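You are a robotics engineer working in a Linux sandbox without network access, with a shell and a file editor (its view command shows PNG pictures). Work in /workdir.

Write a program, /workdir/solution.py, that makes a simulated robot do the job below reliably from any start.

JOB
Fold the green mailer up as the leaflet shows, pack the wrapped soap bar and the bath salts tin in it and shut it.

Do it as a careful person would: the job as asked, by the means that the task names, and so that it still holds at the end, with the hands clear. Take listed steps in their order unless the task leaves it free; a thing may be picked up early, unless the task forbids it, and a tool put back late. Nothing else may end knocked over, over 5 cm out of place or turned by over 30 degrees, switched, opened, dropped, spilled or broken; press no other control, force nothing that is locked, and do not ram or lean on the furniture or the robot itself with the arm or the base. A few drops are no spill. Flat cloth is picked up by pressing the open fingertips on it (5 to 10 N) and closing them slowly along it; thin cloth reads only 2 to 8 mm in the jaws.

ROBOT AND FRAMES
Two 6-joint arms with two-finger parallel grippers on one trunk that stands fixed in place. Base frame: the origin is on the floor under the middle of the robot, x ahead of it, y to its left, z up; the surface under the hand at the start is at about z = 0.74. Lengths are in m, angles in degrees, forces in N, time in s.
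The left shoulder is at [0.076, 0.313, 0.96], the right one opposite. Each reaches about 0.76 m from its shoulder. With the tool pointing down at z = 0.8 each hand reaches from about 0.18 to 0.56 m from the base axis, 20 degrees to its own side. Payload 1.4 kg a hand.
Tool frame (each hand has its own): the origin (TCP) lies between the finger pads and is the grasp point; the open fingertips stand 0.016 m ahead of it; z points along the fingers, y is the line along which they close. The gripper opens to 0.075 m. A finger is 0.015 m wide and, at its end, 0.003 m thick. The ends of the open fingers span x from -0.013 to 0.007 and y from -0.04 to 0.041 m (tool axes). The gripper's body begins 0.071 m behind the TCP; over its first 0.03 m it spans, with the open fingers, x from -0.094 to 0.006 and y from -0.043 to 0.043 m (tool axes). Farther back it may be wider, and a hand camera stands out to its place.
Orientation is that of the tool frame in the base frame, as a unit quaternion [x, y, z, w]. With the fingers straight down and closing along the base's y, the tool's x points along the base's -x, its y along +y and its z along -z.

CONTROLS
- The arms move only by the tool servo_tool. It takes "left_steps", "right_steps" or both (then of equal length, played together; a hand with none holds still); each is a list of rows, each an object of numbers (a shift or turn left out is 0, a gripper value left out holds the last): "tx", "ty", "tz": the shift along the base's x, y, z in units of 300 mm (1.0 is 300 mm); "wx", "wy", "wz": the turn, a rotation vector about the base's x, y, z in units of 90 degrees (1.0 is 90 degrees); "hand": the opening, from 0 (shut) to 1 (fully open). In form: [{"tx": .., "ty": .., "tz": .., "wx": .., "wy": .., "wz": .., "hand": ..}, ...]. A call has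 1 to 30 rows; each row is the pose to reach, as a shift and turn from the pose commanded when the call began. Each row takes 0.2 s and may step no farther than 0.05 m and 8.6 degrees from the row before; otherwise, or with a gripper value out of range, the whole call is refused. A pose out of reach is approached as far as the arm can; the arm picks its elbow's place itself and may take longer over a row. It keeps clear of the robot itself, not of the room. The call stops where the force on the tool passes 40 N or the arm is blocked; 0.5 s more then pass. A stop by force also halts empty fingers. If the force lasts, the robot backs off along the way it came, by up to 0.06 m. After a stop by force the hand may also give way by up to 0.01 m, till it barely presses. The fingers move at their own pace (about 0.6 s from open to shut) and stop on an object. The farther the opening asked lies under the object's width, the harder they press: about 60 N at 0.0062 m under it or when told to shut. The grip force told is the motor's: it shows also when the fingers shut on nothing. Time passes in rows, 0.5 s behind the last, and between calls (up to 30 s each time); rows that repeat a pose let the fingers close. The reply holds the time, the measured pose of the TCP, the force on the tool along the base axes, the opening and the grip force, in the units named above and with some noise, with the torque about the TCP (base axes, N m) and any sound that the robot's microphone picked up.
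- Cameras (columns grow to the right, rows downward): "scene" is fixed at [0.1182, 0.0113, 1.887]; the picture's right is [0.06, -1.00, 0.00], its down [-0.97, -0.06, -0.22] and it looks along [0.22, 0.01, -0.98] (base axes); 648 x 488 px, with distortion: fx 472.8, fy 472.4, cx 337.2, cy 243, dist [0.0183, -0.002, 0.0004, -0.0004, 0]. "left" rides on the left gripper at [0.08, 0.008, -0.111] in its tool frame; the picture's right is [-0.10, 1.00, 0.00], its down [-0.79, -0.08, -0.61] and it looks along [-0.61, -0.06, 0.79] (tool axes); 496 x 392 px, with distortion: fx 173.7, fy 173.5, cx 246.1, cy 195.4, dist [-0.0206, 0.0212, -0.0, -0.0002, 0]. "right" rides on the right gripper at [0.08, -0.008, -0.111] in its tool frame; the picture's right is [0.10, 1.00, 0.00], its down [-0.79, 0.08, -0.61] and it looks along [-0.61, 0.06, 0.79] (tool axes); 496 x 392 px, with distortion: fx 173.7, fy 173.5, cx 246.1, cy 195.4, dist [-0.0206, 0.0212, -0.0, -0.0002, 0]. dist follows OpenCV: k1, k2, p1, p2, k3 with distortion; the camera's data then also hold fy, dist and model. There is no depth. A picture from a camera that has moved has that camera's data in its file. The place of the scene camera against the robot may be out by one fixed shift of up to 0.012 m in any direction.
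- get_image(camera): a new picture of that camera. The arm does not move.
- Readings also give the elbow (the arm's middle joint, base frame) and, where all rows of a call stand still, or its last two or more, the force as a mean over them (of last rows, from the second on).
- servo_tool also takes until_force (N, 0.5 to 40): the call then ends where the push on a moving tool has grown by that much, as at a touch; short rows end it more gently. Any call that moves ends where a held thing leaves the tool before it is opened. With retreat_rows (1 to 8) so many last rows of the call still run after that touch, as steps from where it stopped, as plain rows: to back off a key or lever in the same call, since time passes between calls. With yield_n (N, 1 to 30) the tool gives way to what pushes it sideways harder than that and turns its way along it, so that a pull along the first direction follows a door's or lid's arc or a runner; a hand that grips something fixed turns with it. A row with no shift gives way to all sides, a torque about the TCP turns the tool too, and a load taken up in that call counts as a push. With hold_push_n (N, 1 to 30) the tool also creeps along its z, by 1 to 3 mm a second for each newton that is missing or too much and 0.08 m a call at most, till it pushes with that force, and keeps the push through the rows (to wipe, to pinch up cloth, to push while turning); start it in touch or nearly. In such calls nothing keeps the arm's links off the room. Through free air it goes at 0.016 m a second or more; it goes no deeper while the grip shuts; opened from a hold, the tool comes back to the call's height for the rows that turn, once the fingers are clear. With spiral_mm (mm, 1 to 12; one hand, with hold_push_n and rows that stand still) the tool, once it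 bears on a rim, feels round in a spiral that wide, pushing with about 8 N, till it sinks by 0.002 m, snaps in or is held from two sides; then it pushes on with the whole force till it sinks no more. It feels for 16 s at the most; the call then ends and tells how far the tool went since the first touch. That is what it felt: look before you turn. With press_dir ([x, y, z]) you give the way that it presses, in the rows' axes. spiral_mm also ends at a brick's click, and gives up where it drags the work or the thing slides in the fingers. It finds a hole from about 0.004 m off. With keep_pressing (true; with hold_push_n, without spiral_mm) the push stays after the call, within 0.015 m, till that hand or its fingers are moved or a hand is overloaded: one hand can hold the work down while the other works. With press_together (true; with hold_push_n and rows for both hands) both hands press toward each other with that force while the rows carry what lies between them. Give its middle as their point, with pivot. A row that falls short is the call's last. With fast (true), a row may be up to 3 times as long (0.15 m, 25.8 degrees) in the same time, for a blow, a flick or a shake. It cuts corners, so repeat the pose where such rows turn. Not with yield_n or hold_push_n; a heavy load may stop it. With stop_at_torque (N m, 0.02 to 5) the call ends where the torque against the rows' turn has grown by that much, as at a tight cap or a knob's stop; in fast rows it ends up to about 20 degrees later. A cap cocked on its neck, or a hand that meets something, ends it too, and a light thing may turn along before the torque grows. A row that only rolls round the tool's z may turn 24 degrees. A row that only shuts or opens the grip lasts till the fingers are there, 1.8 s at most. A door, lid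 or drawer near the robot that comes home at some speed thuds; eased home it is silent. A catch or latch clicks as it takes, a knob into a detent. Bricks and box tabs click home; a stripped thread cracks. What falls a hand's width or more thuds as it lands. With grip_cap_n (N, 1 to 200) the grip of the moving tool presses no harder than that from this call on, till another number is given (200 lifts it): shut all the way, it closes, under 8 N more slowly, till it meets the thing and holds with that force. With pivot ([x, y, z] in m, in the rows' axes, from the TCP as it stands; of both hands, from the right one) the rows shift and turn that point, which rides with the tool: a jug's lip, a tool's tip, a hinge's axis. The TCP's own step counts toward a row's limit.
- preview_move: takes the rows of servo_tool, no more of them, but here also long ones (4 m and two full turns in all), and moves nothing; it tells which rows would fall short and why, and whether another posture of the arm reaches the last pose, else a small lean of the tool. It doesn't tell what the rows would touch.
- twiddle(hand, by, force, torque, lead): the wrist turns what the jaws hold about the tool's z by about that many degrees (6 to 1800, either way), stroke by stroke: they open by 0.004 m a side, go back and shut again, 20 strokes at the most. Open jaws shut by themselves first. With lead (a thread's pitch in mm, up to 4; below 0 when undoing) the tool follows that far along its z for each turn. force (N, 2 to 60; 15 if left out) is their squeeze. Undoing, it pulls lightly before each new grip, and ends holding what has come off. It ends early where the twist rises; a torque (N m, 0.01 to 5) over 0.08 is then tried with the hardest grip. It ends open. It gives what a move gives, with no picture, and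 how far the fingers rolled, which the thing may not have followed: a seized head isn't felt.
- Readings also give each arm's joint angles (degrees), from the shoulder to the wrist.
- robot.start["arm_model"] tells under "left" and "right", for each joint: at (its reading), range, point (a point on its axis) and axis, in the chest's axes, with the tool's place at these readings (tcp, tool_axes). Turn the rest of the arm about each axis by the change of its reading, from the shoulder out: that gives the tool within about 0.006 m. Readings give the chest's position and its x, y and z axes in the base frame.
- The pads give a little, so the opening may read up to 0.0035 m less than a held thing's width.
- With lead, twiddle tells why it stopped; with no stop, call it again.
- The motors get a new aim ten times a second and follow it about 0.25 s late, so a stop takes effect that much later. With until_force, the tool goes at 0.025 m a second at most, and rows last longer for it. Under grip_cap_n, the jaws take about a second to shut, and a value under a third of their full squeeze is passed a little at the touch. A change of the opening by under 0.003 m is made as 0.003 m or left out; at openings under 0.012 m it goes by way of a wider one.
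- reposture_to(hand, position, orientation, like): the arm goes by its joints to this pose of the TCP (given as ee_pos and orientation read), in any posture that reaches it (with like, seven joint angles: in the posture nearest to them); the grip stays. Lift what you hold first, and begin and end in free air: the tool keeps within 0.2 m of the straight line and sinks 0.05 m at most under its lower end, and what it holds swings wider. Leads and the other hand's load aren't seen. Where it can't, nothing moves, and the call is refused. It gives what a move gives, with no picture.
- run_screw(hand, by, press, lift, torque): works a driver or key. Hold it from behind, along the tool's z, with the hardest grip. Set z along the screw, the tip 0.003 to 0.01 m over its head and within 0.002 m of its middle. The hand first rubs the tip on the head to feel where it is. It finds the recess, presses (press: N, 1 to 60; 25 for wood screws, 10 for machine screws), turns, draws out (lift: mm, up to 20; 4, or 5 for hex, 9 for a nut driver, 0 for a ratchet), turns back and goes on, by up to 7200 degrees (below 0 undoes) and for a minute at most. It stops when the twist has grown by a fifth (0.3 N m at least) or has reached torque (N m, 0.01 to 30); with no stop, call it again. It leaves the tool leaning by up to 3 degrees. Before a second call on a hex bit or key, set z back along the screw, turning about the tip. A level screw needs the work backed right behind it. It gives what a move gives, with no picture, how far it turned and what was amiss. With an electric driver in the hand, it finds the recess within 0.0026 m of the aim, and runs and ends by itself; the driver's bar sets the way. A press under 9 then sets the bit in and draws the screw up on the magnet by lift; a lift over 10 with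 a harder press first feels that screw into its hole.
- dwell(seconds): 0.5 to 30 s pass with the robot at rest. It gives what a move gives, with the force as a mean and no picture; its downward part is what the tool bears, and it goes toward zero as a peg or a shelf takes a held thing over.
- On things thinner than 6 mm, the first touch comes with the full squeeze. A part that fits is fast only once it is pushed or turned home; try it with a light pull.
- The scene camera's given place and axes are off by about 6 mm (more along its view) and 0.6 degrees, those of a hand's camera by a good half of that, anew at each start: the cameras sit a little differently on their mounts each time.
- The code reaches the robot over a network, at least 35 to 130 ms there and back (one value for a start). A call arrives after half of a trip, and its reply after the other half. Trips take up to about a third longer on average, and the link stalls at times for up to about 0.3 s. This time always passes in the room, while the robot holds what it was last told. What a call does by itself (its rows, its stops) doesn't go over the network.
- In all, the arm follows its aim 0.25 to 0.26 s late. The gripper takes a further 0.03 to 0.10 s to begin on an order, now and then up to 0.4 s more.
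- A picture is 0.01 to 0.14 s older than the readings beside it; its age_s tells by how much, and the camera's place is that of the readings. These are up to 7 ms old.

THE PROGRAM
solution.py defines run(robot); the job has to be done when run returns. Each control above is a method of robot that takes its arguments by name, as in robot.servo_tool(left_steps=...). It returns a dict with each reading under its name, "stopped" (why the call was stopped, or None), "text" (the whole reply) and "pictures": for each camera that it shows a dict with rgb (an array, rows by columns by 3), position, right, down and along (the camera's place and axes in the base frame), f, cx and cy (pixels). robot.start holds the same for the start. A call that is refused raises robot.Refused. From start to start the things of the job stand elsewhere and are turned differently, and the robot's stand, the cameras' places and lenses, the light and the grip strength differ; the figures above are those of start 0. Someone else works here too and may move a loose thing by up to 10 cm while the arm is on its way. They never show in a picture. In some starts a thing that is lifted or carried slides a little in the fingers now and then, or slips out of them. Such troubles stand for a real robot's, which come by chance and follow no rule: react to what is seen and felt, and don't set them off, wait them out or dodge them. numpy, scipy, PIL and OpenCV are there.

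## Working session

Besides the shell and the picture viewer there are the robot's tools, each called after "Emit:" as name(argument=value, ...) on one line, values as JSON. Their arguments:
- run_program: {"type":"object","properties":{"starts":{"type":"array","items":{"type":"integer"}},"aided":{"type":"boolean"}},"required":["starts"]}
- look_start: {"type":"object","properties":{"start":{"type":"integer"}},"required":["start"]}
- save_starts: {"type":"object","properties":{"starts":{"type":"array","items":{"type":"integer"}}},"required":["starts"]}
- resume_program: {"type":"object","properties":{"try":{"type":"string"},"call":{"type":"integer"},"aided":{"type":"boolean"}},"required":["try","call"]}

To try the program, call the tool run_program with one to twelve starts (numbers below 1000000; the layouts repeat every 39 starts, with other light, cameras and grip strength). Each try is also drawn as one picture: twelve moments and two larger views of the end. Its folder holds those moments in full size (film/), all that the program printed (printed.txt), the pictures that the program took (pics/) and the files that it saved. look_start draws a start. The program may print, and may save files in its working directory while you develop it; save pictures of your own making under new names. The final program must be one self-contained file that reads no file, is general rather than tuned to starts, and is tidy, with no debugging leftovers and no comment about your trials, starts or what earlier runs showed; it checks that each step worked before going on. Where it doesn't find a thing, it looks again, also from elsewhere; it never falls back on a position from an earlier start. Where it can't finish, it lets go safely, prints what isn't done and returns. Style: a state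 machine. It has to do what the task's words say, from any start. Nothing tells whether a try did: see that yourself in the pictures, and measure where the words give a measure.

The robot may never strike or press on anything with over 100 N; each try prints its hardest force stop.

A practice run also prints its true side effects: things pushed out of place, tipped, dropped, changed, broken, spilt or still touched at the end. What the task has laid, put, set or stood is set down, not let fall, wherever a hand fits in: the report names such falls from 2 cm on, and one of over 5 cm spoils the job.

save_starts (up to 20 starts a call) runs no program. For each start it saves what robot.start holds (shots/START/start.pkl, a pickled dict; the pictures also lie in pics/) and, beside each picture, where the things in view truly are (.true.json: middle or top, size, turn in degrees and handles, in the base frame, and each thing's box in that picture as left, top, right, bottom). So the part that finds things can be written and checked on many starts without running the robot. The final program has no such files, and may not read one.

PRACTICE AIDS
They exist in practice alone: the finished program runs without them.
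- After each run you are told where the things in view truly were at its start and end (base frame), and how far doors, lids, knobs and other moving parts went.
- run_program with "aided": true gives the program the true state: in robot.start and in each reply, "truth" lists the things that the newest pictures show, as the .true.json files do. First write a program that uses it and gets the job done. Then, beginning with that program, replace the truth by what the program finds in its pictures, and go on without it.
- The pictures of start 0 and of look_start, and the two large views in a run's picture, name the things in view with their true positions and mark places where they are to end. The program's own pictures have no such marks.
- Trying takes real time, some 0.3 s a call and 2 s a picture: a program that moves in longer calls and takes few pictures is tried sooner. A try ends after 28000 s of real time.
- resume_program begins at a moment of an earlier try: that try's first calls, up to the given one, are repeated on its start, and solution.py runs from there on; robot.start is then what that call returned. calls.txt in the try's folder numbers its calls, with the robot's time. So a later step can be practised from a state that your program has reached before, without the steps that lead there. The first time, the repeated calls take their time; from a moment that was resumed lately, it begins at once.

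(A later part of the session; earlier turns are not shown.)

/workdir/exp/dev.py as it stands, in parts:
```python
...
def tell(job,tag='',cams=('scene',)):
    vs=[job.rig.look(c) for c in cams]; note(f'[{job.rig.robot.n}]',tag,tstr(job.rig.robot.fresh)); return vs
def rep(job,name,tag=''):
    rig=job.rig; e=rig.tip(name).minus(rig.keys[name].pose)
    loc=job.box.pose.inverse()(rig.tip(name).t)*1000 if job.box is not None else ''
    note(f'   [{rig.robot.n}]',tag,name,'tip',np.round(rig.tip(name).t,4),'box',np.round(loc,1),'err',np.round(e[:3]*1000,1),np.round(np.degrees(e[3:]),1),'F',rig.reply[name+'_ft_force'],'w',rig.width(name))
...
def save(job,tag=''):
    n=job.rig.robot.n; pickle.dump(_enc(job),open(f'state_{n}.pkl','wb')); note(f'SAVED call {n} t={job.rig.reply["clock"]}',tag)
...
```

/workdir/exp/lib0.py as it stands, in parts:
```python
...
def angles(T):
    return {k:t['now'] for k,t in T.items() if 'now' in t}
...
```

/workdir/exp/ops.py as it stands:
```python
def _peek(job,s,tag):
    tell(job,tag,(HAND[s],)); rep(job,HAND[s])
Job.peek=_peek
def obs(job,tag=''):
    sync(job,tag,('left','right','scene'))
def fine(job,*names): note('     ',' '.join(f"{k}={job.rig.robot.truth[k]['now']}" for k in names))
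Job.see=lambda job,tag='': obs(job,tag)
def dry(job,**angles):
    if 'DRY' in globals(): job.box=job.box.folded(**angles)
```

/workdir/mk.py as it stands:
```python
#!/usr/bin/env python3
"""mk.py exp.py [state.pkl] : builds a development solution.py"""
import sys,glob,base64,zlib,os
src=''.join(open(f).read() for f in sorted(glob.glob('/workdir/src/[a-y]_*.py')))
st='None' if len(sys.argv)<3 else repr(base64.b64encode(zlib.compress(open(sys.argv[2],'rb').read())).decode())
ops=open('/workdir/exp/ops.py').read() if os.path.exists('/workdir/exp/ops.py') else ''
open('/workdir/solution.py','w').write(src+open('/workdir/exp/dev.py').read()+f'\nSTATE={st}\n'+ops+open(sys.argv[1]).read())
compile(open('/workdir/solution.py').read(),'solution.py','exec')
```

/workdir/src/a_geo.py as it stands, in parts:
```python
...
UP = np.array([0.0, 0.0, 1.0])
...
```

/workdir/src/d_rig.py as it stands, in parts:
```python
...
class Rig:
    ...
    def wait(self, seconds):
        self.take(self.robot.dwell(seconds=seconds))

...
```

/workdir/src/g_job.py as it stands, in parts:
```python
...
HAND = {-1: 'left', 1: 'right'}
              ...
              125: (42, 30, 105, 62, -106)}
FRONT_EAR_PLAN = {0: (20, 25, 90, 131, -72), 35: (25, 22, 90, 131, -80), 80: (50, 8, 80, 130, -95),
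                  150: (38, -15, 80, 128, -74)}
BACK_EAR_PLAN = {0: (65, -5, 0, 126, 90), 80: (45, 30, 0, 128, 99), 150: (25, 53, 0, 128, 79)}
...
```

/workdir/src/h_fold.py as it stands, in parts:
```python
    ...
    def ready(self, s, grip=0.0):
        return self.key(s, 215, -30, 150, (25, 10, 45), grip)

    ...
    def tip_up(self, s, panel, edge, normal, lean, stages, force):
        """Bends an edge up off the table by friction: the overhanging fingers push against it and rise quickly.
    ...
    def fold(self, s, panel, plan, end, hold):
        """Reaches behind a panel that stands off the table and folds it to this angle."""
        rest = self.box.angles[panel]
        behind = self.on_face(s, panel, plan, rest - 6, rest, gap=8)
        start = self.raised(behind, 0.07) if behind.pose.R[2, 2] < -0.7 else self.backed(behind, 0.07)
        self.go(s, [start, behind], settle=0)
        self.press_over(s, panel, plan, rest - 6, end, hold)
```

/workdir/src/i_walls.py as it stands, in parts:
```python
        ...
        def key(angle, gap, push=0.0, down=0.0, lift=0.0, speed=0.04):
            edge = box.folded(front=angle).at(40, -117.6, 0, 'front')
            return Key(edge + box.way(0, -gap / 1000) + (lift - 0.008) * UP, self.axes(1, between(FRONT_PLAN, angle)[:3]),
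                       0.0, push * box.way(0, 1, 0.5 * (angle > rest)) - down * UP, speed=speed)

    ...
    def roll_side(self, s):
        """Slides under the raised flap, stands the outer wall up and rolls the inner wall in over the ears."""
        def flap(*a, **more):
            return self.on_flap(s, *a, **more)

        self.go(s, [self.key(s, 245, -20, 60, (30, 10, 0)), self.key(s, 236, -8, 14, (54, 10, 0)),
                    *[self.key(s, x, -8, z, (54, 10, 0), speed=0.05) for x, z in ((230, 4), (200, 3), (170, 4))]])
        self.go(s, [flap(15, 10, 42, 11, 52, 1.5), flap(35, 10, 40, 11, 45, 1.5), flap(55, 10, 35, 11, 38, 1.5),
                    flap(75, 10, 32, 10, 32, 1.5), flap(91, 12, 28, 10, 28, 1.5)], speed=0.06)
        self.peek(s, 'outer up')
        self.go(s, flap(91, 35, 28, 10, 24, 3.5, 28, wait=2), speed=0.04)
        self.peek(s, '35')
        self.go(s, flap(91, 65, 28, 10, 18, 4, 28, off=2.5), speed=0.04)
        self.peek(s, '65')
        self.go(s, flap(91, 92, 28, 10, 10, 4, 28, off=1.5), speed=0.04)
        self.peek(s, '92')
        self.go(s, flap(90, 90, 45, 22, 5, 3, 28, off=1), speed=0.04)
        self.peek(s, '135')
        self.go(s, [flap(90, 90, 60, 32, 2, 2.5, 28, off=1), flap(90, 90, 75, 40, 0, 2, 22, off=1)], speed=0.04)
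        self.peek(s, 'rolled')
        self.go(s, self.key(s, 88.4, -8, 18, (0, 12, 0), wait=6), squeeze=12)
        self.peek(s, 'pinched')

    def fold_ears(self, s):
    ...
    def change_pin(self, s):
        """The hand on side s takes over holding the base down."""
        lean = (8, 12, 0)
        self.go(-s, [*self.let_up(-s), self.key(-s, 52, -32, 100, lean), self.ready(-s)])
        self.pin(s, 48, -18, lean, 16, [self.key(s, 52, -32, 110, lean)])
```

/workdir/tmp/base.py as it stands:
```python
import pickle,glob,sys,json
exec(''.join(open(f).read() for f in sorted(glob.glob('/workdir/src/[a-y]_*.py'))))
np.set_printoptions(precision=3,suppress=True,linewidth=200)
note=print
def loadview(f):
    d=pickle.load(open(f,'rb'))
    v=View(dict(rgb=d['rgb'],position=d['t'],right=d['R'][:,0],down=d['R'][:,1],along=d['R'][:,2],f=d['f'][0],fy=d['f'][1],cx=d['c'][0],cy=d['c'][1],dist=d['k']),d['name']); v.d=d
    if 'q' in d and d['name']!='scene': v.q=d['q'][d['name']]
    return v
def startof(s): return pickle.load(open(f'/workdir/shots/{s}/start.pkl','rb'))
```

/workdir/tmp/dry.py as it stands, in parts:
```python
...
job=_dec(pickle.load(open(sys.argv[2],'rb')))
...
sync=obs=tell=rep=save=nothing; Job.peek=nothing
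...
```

```bash
cd /workdir && cat src/f_see.py; cat runs/077_start8/log.txt; ls runs | tail -5; ls tmp exp | head -150
```

```text
# ---------------------------------------------------------------- seeing the mailer

GREEN, NOT_GREEN = 0.10, 0.07          # greenness of the board at least, and of the room at most


def outline_matches(view, mailer, reach):
    """Finds the green outline within reach pixels of where the model has it.

    Gives the rim points that were found, their places in the picture and the outward normals there.
    """
    points, ways = mailer.rim()
    uv = view.project(points)
    along = view.project(points + ways * 1e-3) - uv
    normals = along[:, ::-1] * vec(1, -1) / (np.linalg.norm(along, axis=1)[:, None] + 1e-9)
    mask = mailer.silhouette(view).astype(np.float32)
    outer, inner = sample(mask, np.stack([uv + 3 * normals, uv - 3 * normals]))
    normals[outer > inner] *= -1
    seen = np.flatnonzero((np.abs(outer - inner) > 0.9) & view.inside(uv, 4))
    if not len(seen):
        return seen, uv[seen], normals[seen]
    uv, normals = uv[seen], normals[seen]
    s, k = np.arange(-reach - 3, reach + 3.01, 0.5), 6
    line = uv[:, None] + normals[:, None] * s[None, :, None]
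    green, colour = sample(view.green, line), sample(view.colour, line)
    edge = (green[:, :-2 * k] > GREEN) & (green[:, 2 * k:] < NOT_GREEN) & \
        (colour[:, 2 * k:, 1] > 0.8 * colour[:, :-2 * k, 1])
    score = edge * (green[:, k - 2:-k - 2] - green[:, k + 2:-k + 2]) * np.exp(-0.5 * (s[k:-k] / reach) ** 2)
    best, rows = score.argmax(1), np.arange(len(seen))
    found = score[rows, best] > 0.02
    window = colour[rows[:, None], best[:, None] + np.arange(2 * k + 1)]
    step = window[:, 0] - window[:, -1]
    share = np.einsum('nkc,nc->nk', window - window[:, -1:], step) / ((step * step).sum(1)[:, None] + 1e-6)
    offset = s[best] + (np.clip(share, -0.2, 1.2).sum(1) - 0.5) * 0.5
    return seen[found], (uv + normals * offset[:, None])[found], normals[found]


def search_blank(views):
    """The flat blank's place on the table, from its green shape, and how well that fits (1 is perfect)."""
    cell, x0, y0, size = 0.005, -0.15, -0.7, 280
    X, Y = np.meshgrid(x0 + cell * np.arange(size), y0 + cell * np.arange(size), indexing='ij')
    grid = np.stack([X, Y, np.full_like(X, TABLE)], -1)
    votes, counts = np.zeros((2, size, size), np.float32)
    for view in views:
        uv = view.project(grid)
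        green, light = sample(view.green, uv), sample(view.soft[..., 1], uv)
        known = view.inside(uv) & ((green > GREEN) | (light > 0.6 * np.median(view.soft[..., 1])))
        votes += known * np.where(green > GREEN, 1.0, -0.6)
        counts += known
    evidence = (votes / np.maximum(counts, 1)).astype(np.float32)
    best, half = (-1.0,), 68
    for yaw in range(-180, 180, 4):
        shape = np.zeros((2 * half + 1,) * 2, np.float32)
        for outline in OUTLINE.values():
            cells = (outline @ rz(yaw).T)[:, 1::-1] / cell + half
            cv2.fillPoly(shape, [np.round(cells * 16).astype(np.int32)], 1, shift=4)
        pattern = 2 * shape - cv2.dilate(shape, np.ones((9, 9)))
        score = cv2.matchTemplate(evidence, pattern, cv2.TM_CCORR) / shape.sum()
        i, j = np.unravel_index(score.argmax(), score.shape)
        best = max(best, (float(score[i, j]), x0 + (i + half) * cell, y0 + (j + half) * cell, yaw))
    return Mailer.lying(*best[1:]), best[0]


def locate_camera(view, mailer, reaches=(24, 16, 10, 5, 3, 3)):
    """Fits the view's pose to the mailer.  Gives the weight matrix of that fit, or None for a poor one."""
    prior, x = view.pose, np.zeros(6)
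    for reach in reaches:
        chosen, uv, normals = outline_matches(view, mailer, reach)
        points = mailer.rim(chosen)[0]

        def misfit(x):
            return np.r_[((view.project(points, prior.nudged(x)) - uv) * normals).sum(1), x / np.repeat([0.02, 0.1], 3)]

        fit = least_squares(misfit, x, loss='cauchy', f_scale=reach / 5, x_scale=0.01, max_nfev=15)
        x = fit.x
        view.pose = prior.nudged(x)
    if (np.abs(fit.fun[:-6]) < 0.8).sum() < 90:
        view.pose = prior
        return None
    return fit.jac.T @ fit.jac


FINGER_MARK = mm(6.3, 0, 15.2)          # midway between the two places where the fingers look 3 mm thick


def fingertips(views, mount):
    """Where the middle between the open fingertips lies in the camera's axes, or None if they are not made out."""
    step = 0.25
    Y, Z = np.meshgrid(np.arange(-60, 60, step), np.arange(36, -4, -step))
    uv = views[0].lens(mount.inverse()(np.stack([np.full_like(Y, 6.0), Y, Z], -1) / 1000))
    found = []
    for view in views:
        light, rays = sample(view.colour[..., 1], uv), []
        for side in (-1, 1):
            columns = np.abs(Y[0] - side * 39) < 17
            patch, y = light[:, columns], Y[0, columns]
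            around = np.r_[patch[:120, :12].ravel(), patch[:120, -12:].ravel(), patch[:20].ravel()]
            ground, finger = np.median(around), np.percentile(patch[-50:], 15)
            dark = (ground - patch) / max(ground - finger, 1)
            dark = dark * cv2.dilate((dark > 0.5).astype(np.uint8), np.ones((21, 21)))
            widths = dark.sum(1) * step
            thin = np.flatnonzero(widths[:-10] < 3.0)
            if len(thin) and around.std() < 0.25 * (ground - finger):
                row = thin.max()
                band = dark[row:row + 8].sum(0)
                z = np.interp(3.0, widths[row:row + 2], Z[row:row + 2, 0])
                ray = mm(6, band @ y / (band.sum() + 1e-9), z) - mount.t
                rays.append(ray / ray[2])
        if len(rays) == 2:
            found.append(mount.R.T @ (rays[0] + rays[1]) / 2 * 0.078 / (rays[1][1] - rays[0][1]))
    return np.median(found, axis=0) if len(found) > 1 else None


def calibrate(rig, blank, views):
    """Fits both arms' errors and the blank's place to hand pictures of the flat blank.  Gives the blank."""
    marks = {name: fingertips([v for v in views if v.name == name], rig.arms[name].told_mount) for name in SIDES}
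    spread = np.r_[np.radians([1.2, 1.0, 1.0, 1.5, 1.5, 1.5]), [0.004] * 3, np.radians([0.5] * 3), np.radians([0.3] * 4)]
    floor = np.diag(np.r_[[0.0006] * 3, np.radians([0.15] * 3)] ** 2)
    shots = []
    for view in views:
        weight = locate_camera(view, blank)
        if weight is not None:
            whiten = np.linalg.inv(np.linalg.cholesky(np.linalg.inv(weight) * 1.5 + floor))
            shots.append((view, blank.pose.inverse() @ view.pose, whiten))
    if min(sum(view.name == name for view, _, _ in shots) for name in SIDES) < 4:
        raise Trouble('too few good pictures of the blank')

    def unpack(x):
        return blank.pose.nudged(np.r_[x[:2] * 0.03, 0, 0, 0, x[2] * 0.1]), \
            {'left': x[3:19] * spread, 'right': x[19:] * spread}

    def misfit(x):
        pose, errors = unpack(x)
        out = [x]
        for view, relative, whiten in shots:
            camera = rig.arms[view.name].camera_pose(view.q, view.lag, errors[view.name])
            out.append(whiten @ camera.minus(pose @ relative))
        for name, mark in marks.items():
            if mark is not None:
                out.append((rig.arms[name].mount(errors[name])(mark) - FINGER_MARK) / 0.0004)
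        return np.concatenate(out)

    fit = least_squares(misfit, np.zeros(35), loss='soft_l1', f_scale=2.0, max_nfev=25)
    pose, errors = unpack(fit.x)
    for name, arm in rig.arms.items():
        arm.errors = errors[name]
        arm.tip_in_camera = arm.mount(arm.errors).inverse() @ TIP
        rig.keys[name] = rig.here(name)
    for view in views:
        view.pose = rig.arms[view.name].camera_pose(view.q, view.lag)
    note('calibrated', len(shots), 'rms', np.sqrt((fit.fun[35:] ** 2).mean()), marks, fit.x)
    return Mailer(pose)


[185]  M [0.366, 0.011, 0.741] yaw -89.0 tilt 0 front=92 back=92 earFR=68 earBR=89 innerL=15 earFL=91 earBL=83
[188] outer up M [0.366, 0.011, 0.741] yaw -89.0 tilt 0 front=92 back=86 earFR=68 earBR=89 outerL=90 topL=9 innerL=26 earFL=91 earBL=90 wingL=1
   [188]  left tip [0.3538 0.087  0.818 ] box [-83.3  -8.9  77. ] err [-0.9 -1.4  0.5] [-0.6  0.1 -0.5] F [-3.5, 2.9, 2.1] w 0.0
[190] 35 M [0.366, 0.011, 0.741] yaw -89.0 tilt 0 front=92 back=86 earFR=68 earBR=89 outerL=90 topL=19 innerL=40 earFL=91 earBL=90 wingL=1
   [190]  left tip [0.3541 0.0887 0.8119] box [-85.   -8.5  70.9] err [-1.8 -7.2  3.1] [-2.   0.2 -0.7] F [-3.5, 2.2, 3.0] w 0.0281
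[192] 65 M [0.366, 0.011, 0.741] yaw -89.0 tilt 0 front=92 back=86 earFR=68 earBR=89 outerL=87 topL=50 innerL=45 earFL=91 earBL=89 wingL=1
   [192]  left tip [0.3541 0.0878 0.802 ] box [-84.1  -8.6  61. ] err [-1.5 -4.3 -0.5] [-1.   0.5 -0.6] F [-4.5, 1.7, 3.0] w 0.0281
[194] 92 M [0.366, 0.011, 0.741] yaw -89.0 tilt 0 front=91 back=86 earFR=68 earBR=89 outerL=84 topL=71 innerL=46 earFL=91 earBL=89 wingL=1
   [194]  left tip [0.3535 0.0931 0.7965] box [-89.4  -9.2  55.5] err [-1.7  0.1  0. ] [-0.3  0.5 -0.3] F [-4.3, 2.4, 3.8] w 0.0281
[196] 135 M [0.366, 0.011, 0.741] yaw -89.0 tilt 0 front=91 back=86 earFR=68 earBR=89 outerL=88 topL=77 innerL=66 earFL=90 earBL=89 wingL=1
   [196]  left tip [0.3528 0.0887 0.7849] box [-85.   -9.8  43.9] err [-2.1  1.4 -2. ] [ 0.2  0.7 -0. ] F [-3.5, 1.6, 2.5] w 0.0281
[198] rolled M [0.366, 0.011, 0.741] yaw -89.0 tilt 0 front=91 back=86 earFR=68 earBR=89 outerL=89 topL=83 innerL=88 earFL=90 earBL=89 wingL=1
   [198]  left tip [0.3528 0.0917 0.7627] box [-88.1  -9.9  21.7] err [-1.8  2.4 -1.9] [ 0.3  0.6 -0.1] F [-4.5, 1.6, 2.8] w 0.0223
[200] pinched M [0.366, 0.011, 0.741] yaw -89.0 tilt 0 front=91 back=86 earFR=68 earBR=89 outerL=90 topL=71 innerL=109 earFL=90 earBL=90 wingL=1
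   [200]  left tip [0.3544 0.0908 0.7603] box [-87.2  -8.3  19.3] err [-0.3 -1.2  1.3] [-0.4  0.1 -0.1] F [0.0, -1.2, 4.2] w 0.0061
SAVED call 200 t=345.6 
[202] open M [0.366, 0.011, 0.741] yaw -89.0 tilt 0 front=91 back=86 earFR=68 earBR=89 outerL=89 topL=68 innerL=93 earFL=90 earBL=89 wingL=1
   [202]  left tip [0.3547 0.09   0.7599] box [-86.3  -8.   18.9] err [-0.  -2.1  0.9] [-0.4 -0.1 -0.1] F [-0.6, 0.2, 1.8] w 0.036
[206] free M [0.366, 0.011, 0.741] yaw -89.0 tilt 0 front=91 back=86 lid=-34 earFR=68 earBR=89 wingR=10 topL=43 earFL=89 earBL=84
SAVED call 206 t=350.9 
SAVED call 206 t=350.9 end
073_start8
074_start8
075_start8
076_start8
077_start8
exp:
cam.py
dev.py
e1.py
e10.py
e11.py
e12.py
e13.py
e14.py
e15.py
e16.py
e17.py
e18.py
e19.py
e2.py
e20.py
e21.py
e22.py
e23.py
e24.py
e25.py
e26.py
e27.py
e28.py
e29.py
e3.py
e30.py
e31.py
e32.py
e33.py
e34.py
e35.py
e36.py
e37.py
e38.py
e39.py
e4.py
e40.py
e41.py
e42.py
e43.py
e44.py
e45.py
e46.py
e47.py
e48.py
e49.py
e5.py
e50.py
e51.py
e52.py
e53.py
e54.py
e55.py
e56.py
e57.py
e58.py
e59.py
e6.py
e60.py
e7.py
e8.py
e9.py
kin.py
lib0.py
model.py
ops.py

tmp:
base.py
cal.pkl
cal.py
cal2.py
dry.py
fr.py
fr2.py
geo.py
leaf.png
left.png
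m.png
mont.py
o2.py
o3.py
ortho.py
p1.py
p2.py
p3.py
p4.py
p5.py
p6.py
plan.py
prof.py
right.png
sheet0.png
sheet1.png
sheet2.png
sheet3.png
sheet4.png
t1.py
t2.py
tips.py
tr.py
```

View /workdir/start0/pics/000_scene.png

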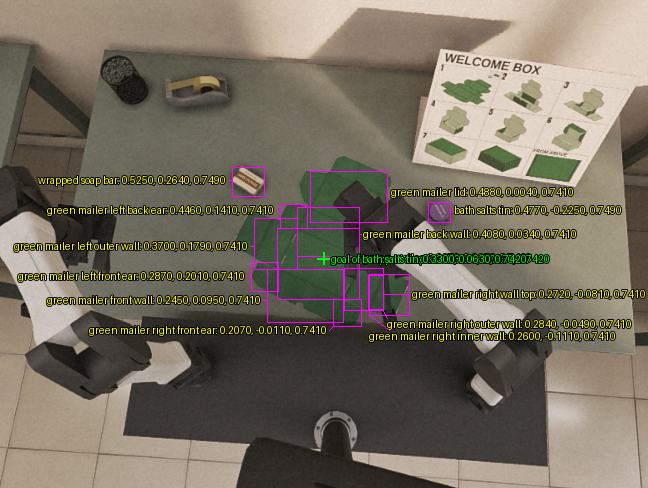

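```bash
cd /workdir && cat exp/e58.py; cat tmp/dry.py; cat tmp/plan.py; grep -n "" runs/077_start8/calls.txt | tail -25 | cut -c1-200
```

```text
def main(job):
    rig=job.rig; s=-1
    def go(keys,tag,**k):
        job.go(s,keys,**k); tell(job,tag,(HAND[s],)); rep(job,HAND[s]); fine(job,'topL','innerL','outerL') if 'DRY' not in globals() else 0
    K=lambda x,y,z,l,g=0.009,**k: job.key(s,x,y,z,l,g,**k)
    dry(job,outerL=90,topL=60,innerL=120,earFL=90,earBL=90)
    go([K(88.4,-8,20,(0,15,0),wait=4),K(88.4,10,30,(0,35,0)),K(88.4,30,30,(0,52,0))],'leaned',speed=0.06); save(job)
    go([K(88.4,30,22,(0,52,0))],'22',speed=0.03)
    go([K(88.4,30,17,(0,52,0))],'17',speed=0.03)
    go([K(88.4,30,17,(0,52,0),push=-6*UP,wait=2)],'6N',speed=0.03); save(job)
    go([K(88.4,30,17,(0,52,0),push=-12*UP,wait=2)],'12N',speed=0.03); save(job)
    go([K(88.4,30,17,(0,52,0),0.0,push=-12*UP,wait=5)],'12N shut',speed=0.03,squeeze=25); save(job)
    go([K(88.4,30,17,(0,52,0),0.008,push=-12*UP,wait=4),K(88.4,30,17,(0,52,0),0.008,push=-18*UP,wait=2)],'18N',speed=0.03); save(job)
    go([K(88.4,30,17,(0,52,0),0.03,push=-18*UP,wait=4)],'open')
    go([K(88.4,30,30,(0,52,0),0.035,wait=3)],'lifted')
    job.go(s,[K(88.4,10,90,(0,40,0),0.035),job.ready(s)]); obs(job,'free'); save(job)
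"""dry.py exp.py state.pkl : runs main(job) without the robot; prints reach room and clearances per move"""
exec(open('/workdir/tmp/plan.py').read())
src=open('/workdir/exp/dev.py').read()
exec(src[:src.index('_look=Rig.look')].replace("def note(*a):\n    with open('log.txt','a') as f: builtins.print(*a,file=f)","note=print"))
DRY=True
job=_dec(pickle.load(open(sys.argv[2],'rb')))
for n in SIDES: ARMS[n]=job.rig.arms[n]
def nothing(*a,**k): return None
sync=obs=tell=rep=save=nothing; Job.peek=nothing
def arm_points(name,q,opening):
    arm=job.rig.arms[name]; _,P,A=arm.chain(q+arm.errors[:6])
    fore=unit(P[2]-P[3]); n=np.cross(A[3],fore); n*=np.sign(n[2]); el=P[2]+0.06*n-0.06*fore
    C=np.array(_cyl(P[4],P[4]-0.06*A[4],0.031)+_cyl(P[3]-0.036*A[3],P[3]+0.036*A[3],0.031)+_cyl(P[3],P[4],0.028)+_cyl(P[3],el,0.032)+_cyl(el,P[2],0.045)+_cyl(P[2]-0.05*A[2],P[2]+0.05*A[2],0.035)+_cyl(P[2],P[1],0.035))
    return arm.tip_pose(q)(cloud(opening)),C
cmd={n:(job.rig.arms[n].q+job.rig.arms[n].give(job.rig.arms[n].q,job.rig.keys[n].push),job.rig.width(n)) for n in SIDES}
T=[0.0]
def move(self,speed=0.15,settle=1,squeeze=None,**paths):
    paths={n:p if isinstance(p,list) else [p] for n,p in paths.items()}; rows=self.rows(paths,speed)
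    N=len(next(iter(rows.values()))); T[0]+=0.2*(N+settle)+0.6; worst={n:{} for n in paths}; rm={n:(99,0) for n in paths}; gap=(99,0)
    for i in range(N):
        for n in paths:
            arm=self.arms[n]; pose,g,push=rows[n][i]; arm.q,r=arm.angles_for(pose,arm.q); rm[n]=min(rm[n],(r,i))
            cmd[n]=(arm.q+arm.give(arm.q,push),cmd[n][1] if g is None else g); self.reply[n+'_width']=cmd[n][1]
            if job.box is not None:
                H,C=arm_points(n,arm.q,cmd[n][1]); P=np.vstack([H[cloud(cmd[n][1])[:,2]<-TIPZ],C])
                for k in NAMES[1:]:
                    if job.box.panels[k](OUTLINE[k])[:,2].max()>TABLE+0.004: worst[n][k]=min(worst[n].get(k,(99,0)),(pdist(P,job.box,k).min(),i))
                worst[n]['table']=min(worst[n].get('table',(99,0)),((P[:,2].min()-TABLE)*1000,i))
        if i%2==0 or i==N-1:
            A,B=(np.vstack(arm_points(n,*cmd[n]))[::2] for n in SIDES)
            gap=min(gap,(cKDTree(A).query(B,distance_upper_bound=0.1)[0].min()*1000,i))
            A,B=(np.vstack(arm_points(n,self.arms[n].q,cmd[n][1]))[::2] for n in SIDES)
            gap=min(gap,(cKDTree(A).query(B,distance_upper_bound=0.1)[0].min()*1000+0.01,i))
    for n,p in paths.items():
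        self.keys[n]=p[-1]; f=sys._getframe(1)
        while f.f_code.co_name in('go','<lambda>'): f=f.f_back
        print(f'{f.f_code.co_name}:{f.f_lineno} {n[0]} rows {N} room {rm[n][0]:.0f}@{rm[n][1]}'+(' !!!' if rm[n][0]<3 else ''),f'arm {gap[0]:.0f}@{gap[1]}'+(' !!!' if gap[0]<30 else '') if gap[0]<60 else '',' '.join(f'{k}{v[0]:.0f}@{v[1]}' for k,v in sorted(worst[n].items(),key=lambda kv:kv[1]) if v[0]<8))
TIPZ=0.022
Rig.move=move; Rig.trim=nothing; Rig.wait=nothing; Job.see=nothing; Rig.look=nothing
exec(open('/workdir/exp/ops.py').read().replace('Job.peek=_peek','').replace('Job.see=','_see=').replace('def obs(','def _obs('))
exec(compile(open(sys.argv[1]).read(),sys.argv[1],'exec'))
main(job); print('time',round(T[0]))
exec(open('/workdir/tmp/base.py').read())
import itertools
from scipy.spatial import cKDTree
START=startof(8)
ARMS={n:Arm(n,START) for n in SIDES}
HAND={-1:'left',1:'right'}
_cl={}
def cloud(opening=0.0):
    k=round(opening*1000)
    if k in _cl: return _cl[k]
    P=[]; g=k/2
    for z in np.r_[0:24:3,24:72:4]:
        x0=np.interp(z,[0,20,40,52,62,72],[-7,-26,-47,-64,-94,-94]); th=np.interp(z,[0,20,40,55,72],[2.5,8,15,24,24])
        for s in (-1,1):
            for x in np.linspace(x0,6,max(3,int((6-x0)/5))): P+=[(x,s*(g+th),-z)]+([(x,s*g,-z)] if k>4 else [])
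            for y in np.linspace(0,th,max(2,int(th/5))): P+=[(x0,s*(g+y),-z),(6,s*(g+y),-z)]
    for z in (72,80,88,97):
        w=max(44,g+24) if z<81 else 44
        for x in np.linspace(-94,6,18): P+=[(x,w,-z),(x,-w,-z)]
        for y in np.linspace(-w,w,16): P+=[(-94,y,-z),(6,y,-z)]
    for x in np.linspace(-94,6,12):
        for y in np.linspace(-44,44,10): P+=[(x,y,-72)]
    for z in range(100,230,8):
        r=30 if z<160 else 40
        for a in range(0,360,20): P.append((-44+r*cos(a),r*sin(a),-z))
    for z in (105,112,120):
        for y in (-20,-10,0,10,20): P.append((-94,y,-z))
    for x in range(-14,70,6): P.append((x,0,-133))
    for d in itertools.product((-1,0,1),repeat=3):
        if any(d): P.append(tuple(vec(82,0,-131)+17*unit(d)))
    _cl[k]=np.array(P)/1000; return _cl[k]
def polydist(P,Q):
    """distance of 2d points to polygon (0 inside)"""
    A=Q[:,:2]; B=np.roll(A,-1,0); d=B-A; w=P[:,None,:]-A[None]
    t=np.clip((w*d).sum(-1)/(d*d).sum(-1),0,1); dist=np.linalg.norm(w-t[...,None]*d,axis=-1).min(1)
    c=((A[:,1]>P[:,None,1])!=(B[:,1]>P[:,None,1]))&(w[...,0]<d[:,0]*w[...,1]/(d[:,1]+1e-15))
    return np.where(c.sum(1)%2==1,0,dist)
_GR={}
for _n in NAMES:
    Q=OUTLINE[_n]; lo=Q[:,:2].min(0)-0.06; hi=Q[:,:2].max(0)+0.06
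    X,Y=np.meshgrid(np.arange(lo[0],hi[0],0.001),np.arange(lo[1],hi[1],0.001),indexing='ij')
    _GR[_n]=(lo,polydist(np.c_[X.ravel(),Y.ravel()],Q).reshape(X.shape))
def pdist(P,box,n):
    L=box.panels[n].inverse()(P); lo,G=_GR[n]; ij=np.clip(np.round((L[:,:2]-lo)*1000).astype(int),0,np.array(G.shape)-1)
    return np.hypot(G[ij[:,0],ij[:,1]],L[:,2])*1000-1
def clear(pose,opening,box,touch=(),others=(),tipzone=-1):
    """dict of clearances in mm; panels in touch are only checked against the hand beyond the tip zone"""
    C=cloud(opening); P=pose(C); far=C[:,2]<-tipzone; out={}
    for n in NAMES:
        if n=='base' or (abs(box.panels[n].R[2,2]-1)<1e-4 and box.panels[n](OUTLINE[n][0])[2]<TABLE+0.002): continue
        D=pdist(P,box,n); out[n]=D.min() if n not in touch or D.min()<1.5 else D[C[:,2]<-0.022].min()+3
    out["table"]=(P[C[:,2]<-0.02,2].min()-TABLE-0.002)*1000
    for tree in others: out['hand']=tree.query(P[::3],distance_upper_bound=0.1)[0].min()*1000-12
    return out
def tree(pose,opening=0): return cKDTree(pose(cloud(opening)))
def lean(box,s,side=0,front=0,twist=0):
    return box.pose.R@rx(front)@ry(s*side)@rz(s*twist)@aim((0,0,-1),(0,-1,0))
_seed={}
def room(name,pose):
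    arm=ARMS[name]; a=heading(pose(mm(-44,0,-200))-vec(0.06,arm.side*0.3,0))
    if name not in _seed: _seed[name]=arm.angles_for(Pose((0.33,arm.side*0.1,0.85),hand_axes(-arm.side*40)),arm.q)[0]
    q,r=arm.angles_for(pose,_seed[name])
    return min(r,(175-np.degrees(q[2]))*0.5),np.degrees(q)
def search(s,path,grid,others=(),top=8,need=None,test=None):
    """path: list of (point, opening, box, touch); the same orientation all along"""
    res=[]
    for o in itertools.product(*grid):
        worst=(99,'')
        if test and not test(lean(path[0][2],s,*o)): continue
        for p,g,b,touch in path:
            c=clear(Pose(p,lean(b,s,*o)),g,b,touch,others); n=min(c,key=c.get); worst=min(worst,(c[n],n))
            if worst[0]<1: break
        if worst[0]<1: continue
        r=min(room(HAND[s],Pose(p+vec(dx,0,0),lean(b,s,*o)))[0] for p,g,b,touch in (path[0],path[len(path)//2],path[-1]) for dx in (-0.012,0.012))
        if r>2: res.append((min(worst[0],r*1.5,20)+0.02*(min(worst[0],40)+min(r,30)),o,round(worst[0],1),worst[1],round(r,1)))
    res.sort(reverse=True)
    for r in res[:top]: print('  ',r[1:])
    if not res: print('   none')
    return res
def draw(items,fn='/workdir/tmp/m.png',sc=1.1):
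    """items: list of (box,[(pose,opening)])"""
    rows=[]
    for box,hands in items:
        ims=[]
        for ax,org in (((0,1),(230,300)),((0,2),(230,330)),((1,2),(230,330))):
            im=np.full((int(400*sc),int(460*sc),3),255,np.uint8)
            def uv(P):
                L=box.pose.inverse()(P)*1000; return np.round(np.c_[org[0]+L[:,ax[0]],org[1]-(100 if ax==(0,1) else 0)-L[:,ax[1]]]*sc).astype(np.int32)
            for n in NAMES: cv2.polylines(im,[uv(box.panels[n](OUTLINE[n]))],True,(0,130,0),1,cv2.LINE_AA)
            for (pose,g),c in zip(hands,((0,0,200),(200,0,0),(0,160,220),(200,0,200))):
                for p in uv(pose(cloud(g))): cv2.circle(im,tuple(map(int,p)),1,c,-1)
            ims.append(im)
        rows.append(np.hstack(ims))
    cv2.imwrite(fn,np.vstack(rows))
B0=Mailer.lying(0.36,0,-90)
def ori(frames,a):
    F=np.array(frames,float); return [np.interp(a,F[:,0],F[:,k]) for k in (1,2,3)]
def check(s,fn,frames,angs,others=(),verbose=True):
    """fn(a)->(point,opening,box,touch)"""
    out=[]; 
    for a in angs:
        p,g,b,touch=fn(a); pose=Pose(p,lean(b,s,*ori(frames,a)))
        c=clear(pose,g,b,touch,others); n=min(c,key=c.get); r=min(room(HAND[s],Pose(p+vec(dx,0,0),pose.R))[0] for dx in (-0.01,0.01))
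        out.append((a,round(c[n]),n,round(r)))
    if verbose: print(frames,' '.join(f'{a}:{c}{n}/{r}' for a,c,n,r in out))
    return out
def optimise(s,fn,frames,angs,others=(),iters=300,cap=14):
    rng=np.random.default_rng(0)
    def score(F):
        o=check(s,fn,F,angs,others,False); v=np.array([min(c,r*1.2,cap) for a,c,n,r in o]); A=np.array(F,float)
        return v.min()+0.5*v.mean()-0.01*np.abs(np.diff(A[:,1:],axis=0)).sum()
    best=score(frames); F=np.array(frames)
    for i in range(iters):
        G=F.copy(); k=rng.integers(len(F)); d=rng.integers(-2,3,3)*5*(1+(i%5==0)); 
        if i%3==0: G[:,1:]+=d
        else: G[k,1:]+=d
        sc=score(G.tolist())
        if sc>best: best,F=sc,G
    check(s,fn,[tuple(f) for f in F.tolist()],angs,others); return F
def _cyl(a,b,r,n=12):
    u=unit(b-a); e=unit(np.cross(u,(0.3,0.5,0.8))); f=np.cross(u,e); L=np.linalg.norm(b-a)
    P=[a+u*t+r*(e*cos(k)+f*sin(k)) for t in np.linspace(0,L,max(2,int(L/0.015))) for k in range(0,360,360//n)]
    return P+[c+0.5*r*(e*cos(k)+f*sin(k)) for c in (a,b) for k in range(0,360,60)]
def armcloud(name,pose):
    r,q=room(name,pose); _,P,A=ARMS[name].chain(np.radians(q))
    fore=unit(P[2]-P[3]); n=np.cross(A[3],fore); n*=np.sign(n[2]); el=P[2]+0.06*n-0.06*fore
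    return np.array(_cyl(P[4],P[4]-0.06*A[4],0.031)+_cyl(P[3]-0.036*A[3],P[3]+0.036*A[3],0.031)+_cyl(P[3],P[4],0.028)+_cyl(P[3],el,0.032)+_cyl(el,P[2],0.045)+_cyl(P[2]-0.05*A[2],P[2]+0.05*A[2],0.035)+_cyl(P[2],P[1],0.035)),r
def whole(s,pose,opening=0):
    A,r=armcloud(HAND[s],pose); return np.vstack([pose(cloud(opening)),A]),r
def full(s,pose,opening,box,touch=(),other=None):
    """clearances incl. the arm; other = cKDTree of the other arm"""
    c=clear(pose,opening,box,touch); A,r=armcloud(HAND[s],pose)
    for n in c:
        if n!='table': c[n]=min(c[n],pdist(A,box,n).min())
    c['table']=min(c['table'],(A[:,2].min()-TABLE)*1000)
    if other is not None: c['arm']=min(99,other.query(np.vstack([pose(cloud(opening))[::2],A]),distance_upper_bound=0.12)[0].min()*1000)
    return c,r
def wtree(s,pose,opening=0): return cKDTree(whole(s,pose,opening)[0])
def short(c,r,lim=25): return f"r{r:.0f} "+','.join(f'{k}{v:.0f}' for k,v in sorted(c.items(),key=lambda kv:kv[1]) if v<lim or k=='arm')
def pushed(s,pose,force):
    """the commanded pose for a push"""
    arm=ARMS[HAND[s]]; q=np.radians(room(HAND[s],pose)[1]); return arm.tip_pose(q+arm.give(q,np.array(force,float)))
def finecloud(opening=0.0):
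    P=[]; g=opening*500
    for z in np.arange(0,73,1.0):
        x0=np.interp(z,[0,20,40,52,62,72],[-7,-26,-47,-64,-94,-94]); th=np.interp(z,[0,20,40,55,72],[2.5,8,15,24,24])
        for s in (-1,1):
            P+=[(x,s*(g+th),-z) for x in np.linspace(x0,6,max(3,int((6-x0)/1.5)))]
            P+=[(x,s*(g+y),-z) for y in np.linspace(0,th,max(2,int(th/2))) for x in (x0,6)]
    return np.array(P)/1000
FC=finecloud()
def contact(pose,box,panel,side=1,C=FC):
    """first contact of the hand coming from the panel's outer (side=1) face: flat x,y, and by how far it leads the tip's middle"""
    L=box.panels[panel].inverse()(pose(C)); ins=polydist(L[:,:2],OUTLINE[panel])==0
    if not ins.any(): return None
    L=L[ins]*1000; i=(side*L[:,2]).argmax(); t=box.panels[panel].inverse()(pose.t)*1000
    return np.round([L[i,0],L[i,1],side*(L[i,2]-t[2])]).astype(int).tolist()
182:182 326.6 s get_image
183:183 326.7 s get_image
184:184 326.7 s get_image
185:185 326.8 s get_image
186:186 332.1 s servo_tool
187:187 335.6 s servo_tool
188:188 335.7 s get_image
189:189 337.3 s servo_tool
190:190 337.3 s get_image
191:191 338.5 s servo_tool
192:192 338.6 s get_image
193:193 340.0 s servo_tool
194:194 340.0 s get_image
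195:195 341.2 s servo_tool
196:196 341.2 s get_image
197:197 342.8 s servo_tool
198:198 342.9 s get_image
199:199 345.6 s servo_tool
200:200 345.6 s get_image
201:201 347.8 s servo_tool
202:202 347.9 s get_image
203:203 350.9 s servo_tool
204:204 350.9 s get_image
205:205 351.0 s get_image
206:206 351.1 s get_image
```

```bash
cd /workdir && cat > exp/e61.py <<'EOF'
def main(job):
    rig=job.rig; s=-1
    def go(keys,tag,**k):
        job.go(s,keys,**k); tell(job,tag,(HAND[s],)); rep(job,HAND[s]); fine(job,'topL','innerL','outerL') if 'DRY' not in globals() else 0
    K=lambda x,y,z,l,g=0.016,**k: job.key(s,x,y,z,l,g,**k)
    dry(job,outerL=90,topL=60,innerL=120,earFL=90,earBL=90)
    go([K(88.4,-8,20,(0,15,0),wait=2),K(88.4,10,30,(0,35,0)),K(88.4,30,30,(0,52,0))],'leaned',speed=0.06); save(job)
    go([K(88.4,30,27,(0,52,0),0.0,wait=7)],'light',squeeze=3); save(job)
    go([K(88.4,30,20,(0,52,0),0.0,push=-6*UP,wait=2)],'6N',speed=0.03)
    go([K(88.4,30,20,(0,52,0),0.0,push=-12*UP,wait=2)],'12N',speed=0.03)
    go([K(88.4,30,20,(0,52,0),0.0,push=-18*UP,wait=2)],'18N',speed=0.03); save(job)
    rig.wait(5)
    go([K(88.4,30,20,(0,52,0),0.03,push=-18*UP,wait=4)],'open')
    go([K(88.4,30,30,(0,52,0),0.035,wait=3)],'lifted')
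    job.go(s,[K(88.4,10,90,(0,40,0),0.035),job.ready(s)]); obs(job,'free'); save(job)
EOF
./mk.py exp/e61.py runs/077_start8/state_200.pkl
```

```text
(no output)
```

Emit:
resume_program(try="077_start8", call=200, aided=true)

```text
start 8: the program ran to its end; ended at 369 s after 19 calls; force stops 0; side effects: pillow box is still touched; picture: runs/078_start8/film.png
truly, at the start (base frame, m): green mailer middle [0.437, -0.01, 0.741], turned -93.0 degrees; wrapped soap bar middle [0.572, 0.149, 0.749], turned -123.0 degrees; green mailer inside top [0.441, -0.011, 0.742], turned -93.0 degrees; bath salts tin middle [0.582, -0.338, 0.749], turned 94.0 degrees; green mailer left inner wall middle [0.447, 0.178, 0.741], turned to 0.0 degrees (shut 90.0, open 0.0); green mailer left wall top middle [0.445, 0.145, 0.741], turned to 0.0 degrees (shut 90.0, open 0.0); green mailer right inner wall middle [0.428, -0.198, 0.741], turned to 0.0 degrees (shut 90.0, open 0.0); green mailer left front ear middle [0.358, 0.107, 0.741], turned to -0.0 degrees (shut 90.0, open 0.0); green mailer left outer wall middle [0.443, 0.111, 0.741], turned to -0.0 degrees (shut 90.0, open 0.0); green mailer right wall top middle [0.43, -0.165, 0.741], turned to 0.0 degrees (shut 90.0, open 0.0)
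truly, at the end (base frame, m): green mailer middle [0.366, 0.011, 0.741], turned -89.0 degrees; wrapped soap bar middle [0.56, 0.158, 0.749], turned -155.0 degrees; green mailer inside top [0.37, 0.011, 0.742], turned -89.0 degrees; bath salts tin middle [0.582, -0.338, 0.749], turned 94.0 degrees; green mailer right front ear middle [0.335, -0.087, 0.77], turned to 68.3 degrees (shut 90.0, open 0.0); green mailer front wall middle [0.311, 0.01, 0.772], turned to 91.0 degrees (shut 90.0, open 0.0); green mailer right back ear middle [0.4, -0.078, 0.772], turned to 88.8 degrees (shut 90.0, open 0.0); green mailer right outer wall middle [0.368, -0.111, 0.741], turned to 0.0 degrees (shut 90.0, open 0.0); green mailer back wall middle [0.424, 0.011, 0.772], turned to 87.0 degrees (shut 90.0, open 0.0); green mailer right wall top middle [0.368, -0.145, 0.741], turned to 0.0 degrees (shut 90.0, open 0.0); green mailer right inner wall middle [0.368, -0.177, 0.741], turned to -0.0 degrees (shut 90.0, open 0.0); green mailer left inner wall middle [0.365, 0.097, 0.773], turned to 90.4 degrees (shut 90.0, open 0.0); green mailer left outer wall middle [0.365, 0.102, 0.772], turned to 89.6 degrees (shut 90.0, open 0.0); green mailer left wall top middle [0.365, 0.1, 0.803], turned to 88.9 degrees (shut 90.0, open 0.0); green mailer left back ear middle [0.398, 0.1, 0.772], turned to 89.5 degrees (shut 90.0, open 0.0); green mailer right lid wing middle [0.457, -0.094, 0.85], turned to 9.7 degrees (shut 90.0, open 0.0)
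truly, parts that move: green mailer left inner wall turns from 90 (shut) to 0 (open) degrees: 0 at the start, 0 to 108.9 on the way, 90.4 at the end; green mailer left wall top turns from 90 (shut) to 0 (open) degrees: 0 at the start, -0.4 to 88.9 on the way, 88.9 at the end; green mailer right inner wall turns from 90 (shut) to 0 (open) degrees: 0 at the start, 0 to 0 on the way, -0 at the end; green mailer left front ear turns from 90 (shut) to 0 (open) degrees: -0 at the start, -0 to 90.8 on the way, 89.5 at the end; green mailer left outer wall turns from 90 (shut) to 0 (open) degrees: -0 at the start, -0 to 90.4 on the way, 89.6 at the end; green mailer right wall top turns from 90 (shut) to 0 (open) degrees: 0 at the start, 0 to 0.1 on the way, 0 at the end; green mailer right front ear turns from 90 (shut) to 0 (open) degrees: 68.2 at the start, 68.2 to 68.3 on the way, 68.3 at the end; green mailer front wall turns from 90 (shut) to 0 (open) degrees: 91.8 at the start, 91 to 91.8 on the way, 91 at the end
```

```bash
cd /workdir && ./lg; ./last 3 1.0 '*left' 9
```

```text
== /workdir/runs/078_start8
[202] leaned M [0.366, 0.011, 0.741] yaw -89.0 tilt 0 front=91 back=86 earFR=68 earBR=89 outerL=89 topL=70 innerL=101 earFL=90 earBL=89 wingL=1
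   [202]  left tip [0.3916 0.088  0.7706] box [-84.4  29.   29.6] err [-1.  -3.9 -0.4] [-0.8  0.5 -0.3] F [0.0, -0.8, 2.9] w 0.0162
      topL=69.9 innerL=100.7 outerL=89.4
SAVED call 202 t=348.8 
[204] light M [0.366, 0.011, 0.741] yaw -89.0 tilt 0 front=91 back=86 earFR=68 earBR=89 outerL=90 topL=72 innerL=108 earFL=90 earBL=90 wingL=1
   [204]  left tip [0.3935 0.0887 0.7699] box [-85.2  30.8  28.9] err [ 0.8 -3.2  1.9] [-0.8 -0.5 -0.1] F [-2.1, -1.2, 3.7] w 0.0064
      topL=71.6 innerL=108.5 outerL=89.8
SAVED call 204 t=351.3 
[206] 6N M [0.366, 0.011, 0.741] yaw -89.0 tilt 0 front=91 back=86 earFR=68 earBR=89 outerL=90 topL=78 innerL=102 earFL=90 earBL=90 wingL=1
   [206]  left tip [0.3938 0.0886 0.7638] box [-85.   31.1  22.8] err [ 1.1 -3.4  2.8] [-0.7 -0.7 -0.2] F [-1.6, 0.3, 7.8] w 0.0064
      topL=78.2 innerL=102.1 outerL=89.7
   TEXT 207 heard: click, click
[208] 12N M [0.366, 0.011, 0.741] yaw -89.0 tilt 0 front=91 back=86 earFR=68 earBR=89 outerL=90 topL=88 innerL=92 earFL=90 earBL=90 wingL=1
   [208]  left tip [0.3914 0.0888 0.7585] box [-85.3  28.8  17.5] err [-1.2 -3.1 -2.5] [-0.4  0.3 -0.5] F [0.5, -0.6, 12.3] w 0.0064
      topL=88.1 innerL=92.4 outerL=89.6
[210] 18N M [0.366, 0.011, 0.741] yaw -89.0 tilt 0 front=91 back=87 earFR=68 earBR=89 outerL=90 topL=88 innerL=92 earFL=90 earBL=90 wingL=1
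   [210]  left tip [0.3879 0.091  0.7554] box [-87.4  25.2  14.4] err [-4.8 -1.  -5.6] [-0.2  1.3 -0.7] F [3.5, -3.8, 10.3] w 0.0064
      topL=88.1 innerL=92.3 outerL=89.6
SAVED call 210 t=355.8 
[213] open M [0.366, 0.011, 0.741] yaw -89.0 tilt 0 front=91 back=87 earFR=68 earBR=89 outerL=90 topL=89 innerL=91 earFL=90 earBL=90 wingL=1
   [213]  left tip [0.3853 0.0839 0.7536] box [-80.3  22.7  12.6] err [-7.4 -8.1 -7.4] [-1.4  2.9 -1.8] F [3.7, -1.4, 13.2] w 0.0302
      topL=88.9 innerL=90.9 outerL=89.5
[215] lifted M [0.366, 0.011, 0.741] yaw -89.0 tilt 0 front=91 back=87 earFR=68 earBR=89 outerL=90 topL=89 innerL=90 earFL=90 earBL=90 wingL=1
   [215]  left tip [0.3847 0.0987 0.7643] box [-95.2  22.   23.3] err [-8.   6.8 -6.7] [1.4 1.5 0.1] F [0.7, -0.4, -2.7] w 0.0351
      topL=88.9 innerL=90.4 outerL=89.6
[219] free M [0.366, 0.011, 0.741] yaw -89.0 tilt 0 front=91 back=87 earFR=68 earBR=89 wingR=10 outerL=90 topL=89 innerL=90 earFL=90 earBL=90
SAVED call 219 t=368.3 
SAVED call 219 t=368.3 end
```

```bash
cd /workdir && python3 - <<'EOF'
p='src/i_walls.py'; s=open(p).read()
s=s.replace("""        self.go(s, self.key(s, 88.4, -8, 18, (0, 12, 0), wait=6), squeeze=12)
        self.peek(s, 'pinched')
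""","""        self.go(s, [self.key(s, 88.4, y, z, (0, front, 0), 0.018) for y, z, front in ((-8, 22, 15), (10, 30, 35), (30, 30, 52))],
                speed=0.06)
        self.peek(s, 'leaned')
        lean, clicks = (0, 52, 0), self.rig.clicks
        for force in (12, 16):
            self.go(s, self.key(s, 88.4, 30, 28, lean, wait=7), squeeze=3)
            self.peek(s, 'pinched')
            self.go(s, self.key(s, 88.4, 30, 21, lean, push=-force * UP, wait=3), speed=0.02)
            self.peek(s, 'pressed')
            self.go(s, self.key(s, 88.4, 30, 28, lean, 0.016, wait=2), speed=0.04)
            if self.rig.clicks > clicks:
                break
        self.go(s, [self.key(s, 88.4, 30, 30, lean, 0.03, wait=1), self.key(s, 88.4, 0, 90, (0, 40, 0), 0.03), self.ready(s)])
""")
open(p,'w').write(s)
p='src/g_job.py'; s=open(p).read()
s=s.replace("""FRONT_EAR_PLAN = {0: (20, 25, 90, 131, -72), 35: (25, 22, 90, 131, -80), 80: (50, 8, 80, 130, -95),
                  150: (38, -15, 80, 128, -74)}""","""FRONT_EAR_PLAN = {0: (20, 25, 90, 129, -72), 35: (25, 22, 90, 128, -80), 80: (50, 8, 80, 125, -92),
                  150: (38, -12, 80, 122, -76)}""")
open(p,'w').write(s)
EOF
cat > exp/e62.py <<'EOF'
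def main(job):
    rig=job.rig; s=1; sync(job)
    job.change_pin(-1); obs(job,'pinned'); save(job)
    job.fold(s, 'earFR', FRONT_EAR_PLAN, 158, 5); job.go(s,job.ready(s)); obs(job,'ear'); save(job)
    dry(job,earFR=88)
    for k in range(3):
        job.tip_up(s,'innerR',(217,-30),(1,0),(-20,10,0),[dict(topR=a/2,innerR=a/2) for a in (20,35,50)],5)
        obs(job,'tipped'); dry(job,innerR=15)
        if job.box.angles['innerR']+job.box.angles['topR']>=10: break
    save(job)
    job.roll_side(s); obs(job,'rolled'); save(job)
EOF
python3 tmp/dry.py exp/e62.py runs/078_start8/state_219.pkl && ./mk.py exp/e62.py runs/078_start8/state_219.pkl
```

```text
change_pin:941 r rows 12 room 37@2  earFR4@0 earBR8@0
pin:768 l rows 15 room 40@8  outerL2@14 topL2@13 innerL4@13 earFL5@13
fold:829 r rows 13 room 28@12  
press_over:817 r rows 15 room 30@0 arm 48@14 earFR-1@7 front1@14
press_over:822 r rows 13 room 33@10 arm 48@0 earFR-1@0 front1@0
main:4 r rows 7 room 36@0  
tip_up:793 r rows 17 room 36@9  
tip_up:795 r rows 4 room 36@0  
tip_up:796 r rows 11 room 36@10  
roll_side:903 r rows 22 room 32@17  innerR-1@19
roll_side:905 r rows 14 room 33@0  innerR7@0
roll_side:908 r rows 4 room 52@0  
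roll_side:910 r rows 2 room 54@0  
roll_side:912 r rows 3 room 54@2  
roll_side:914 r rows 2 room 54@1  
roll_side:916 r rows 4 room 53@3 arm 48@3 earFR5@2 earBR6@3
roll_side:918 r rows 9 room 36@8 arm 39@2 earFR6@5 earBR7@8
roll_side:923 r rows 8 room 36@0 arm 50@4 earBR0@0 earFR2@0
roll_side:925 r rows 5 room 36@1 arm 49@2 earFR0@1 earBR0@1
roll_side:927 r rows 3 room 36@1 arm 50@0 earFR5@0 earBR6@0
roll_side:923 r rows 8 room 36@3 arm 50@4 earBR0@3 earFR2@3
roll_side:925 r rows 5 room 36@1 arm 49@4 earFR0@1 earBR0@1
roll_side:927 r rows 3 room 36@1 arm 50@0 earFR5@0 earBR6@0
roll_side:930 r rows 13 room 22@5 arm 46@2 
time 61
```

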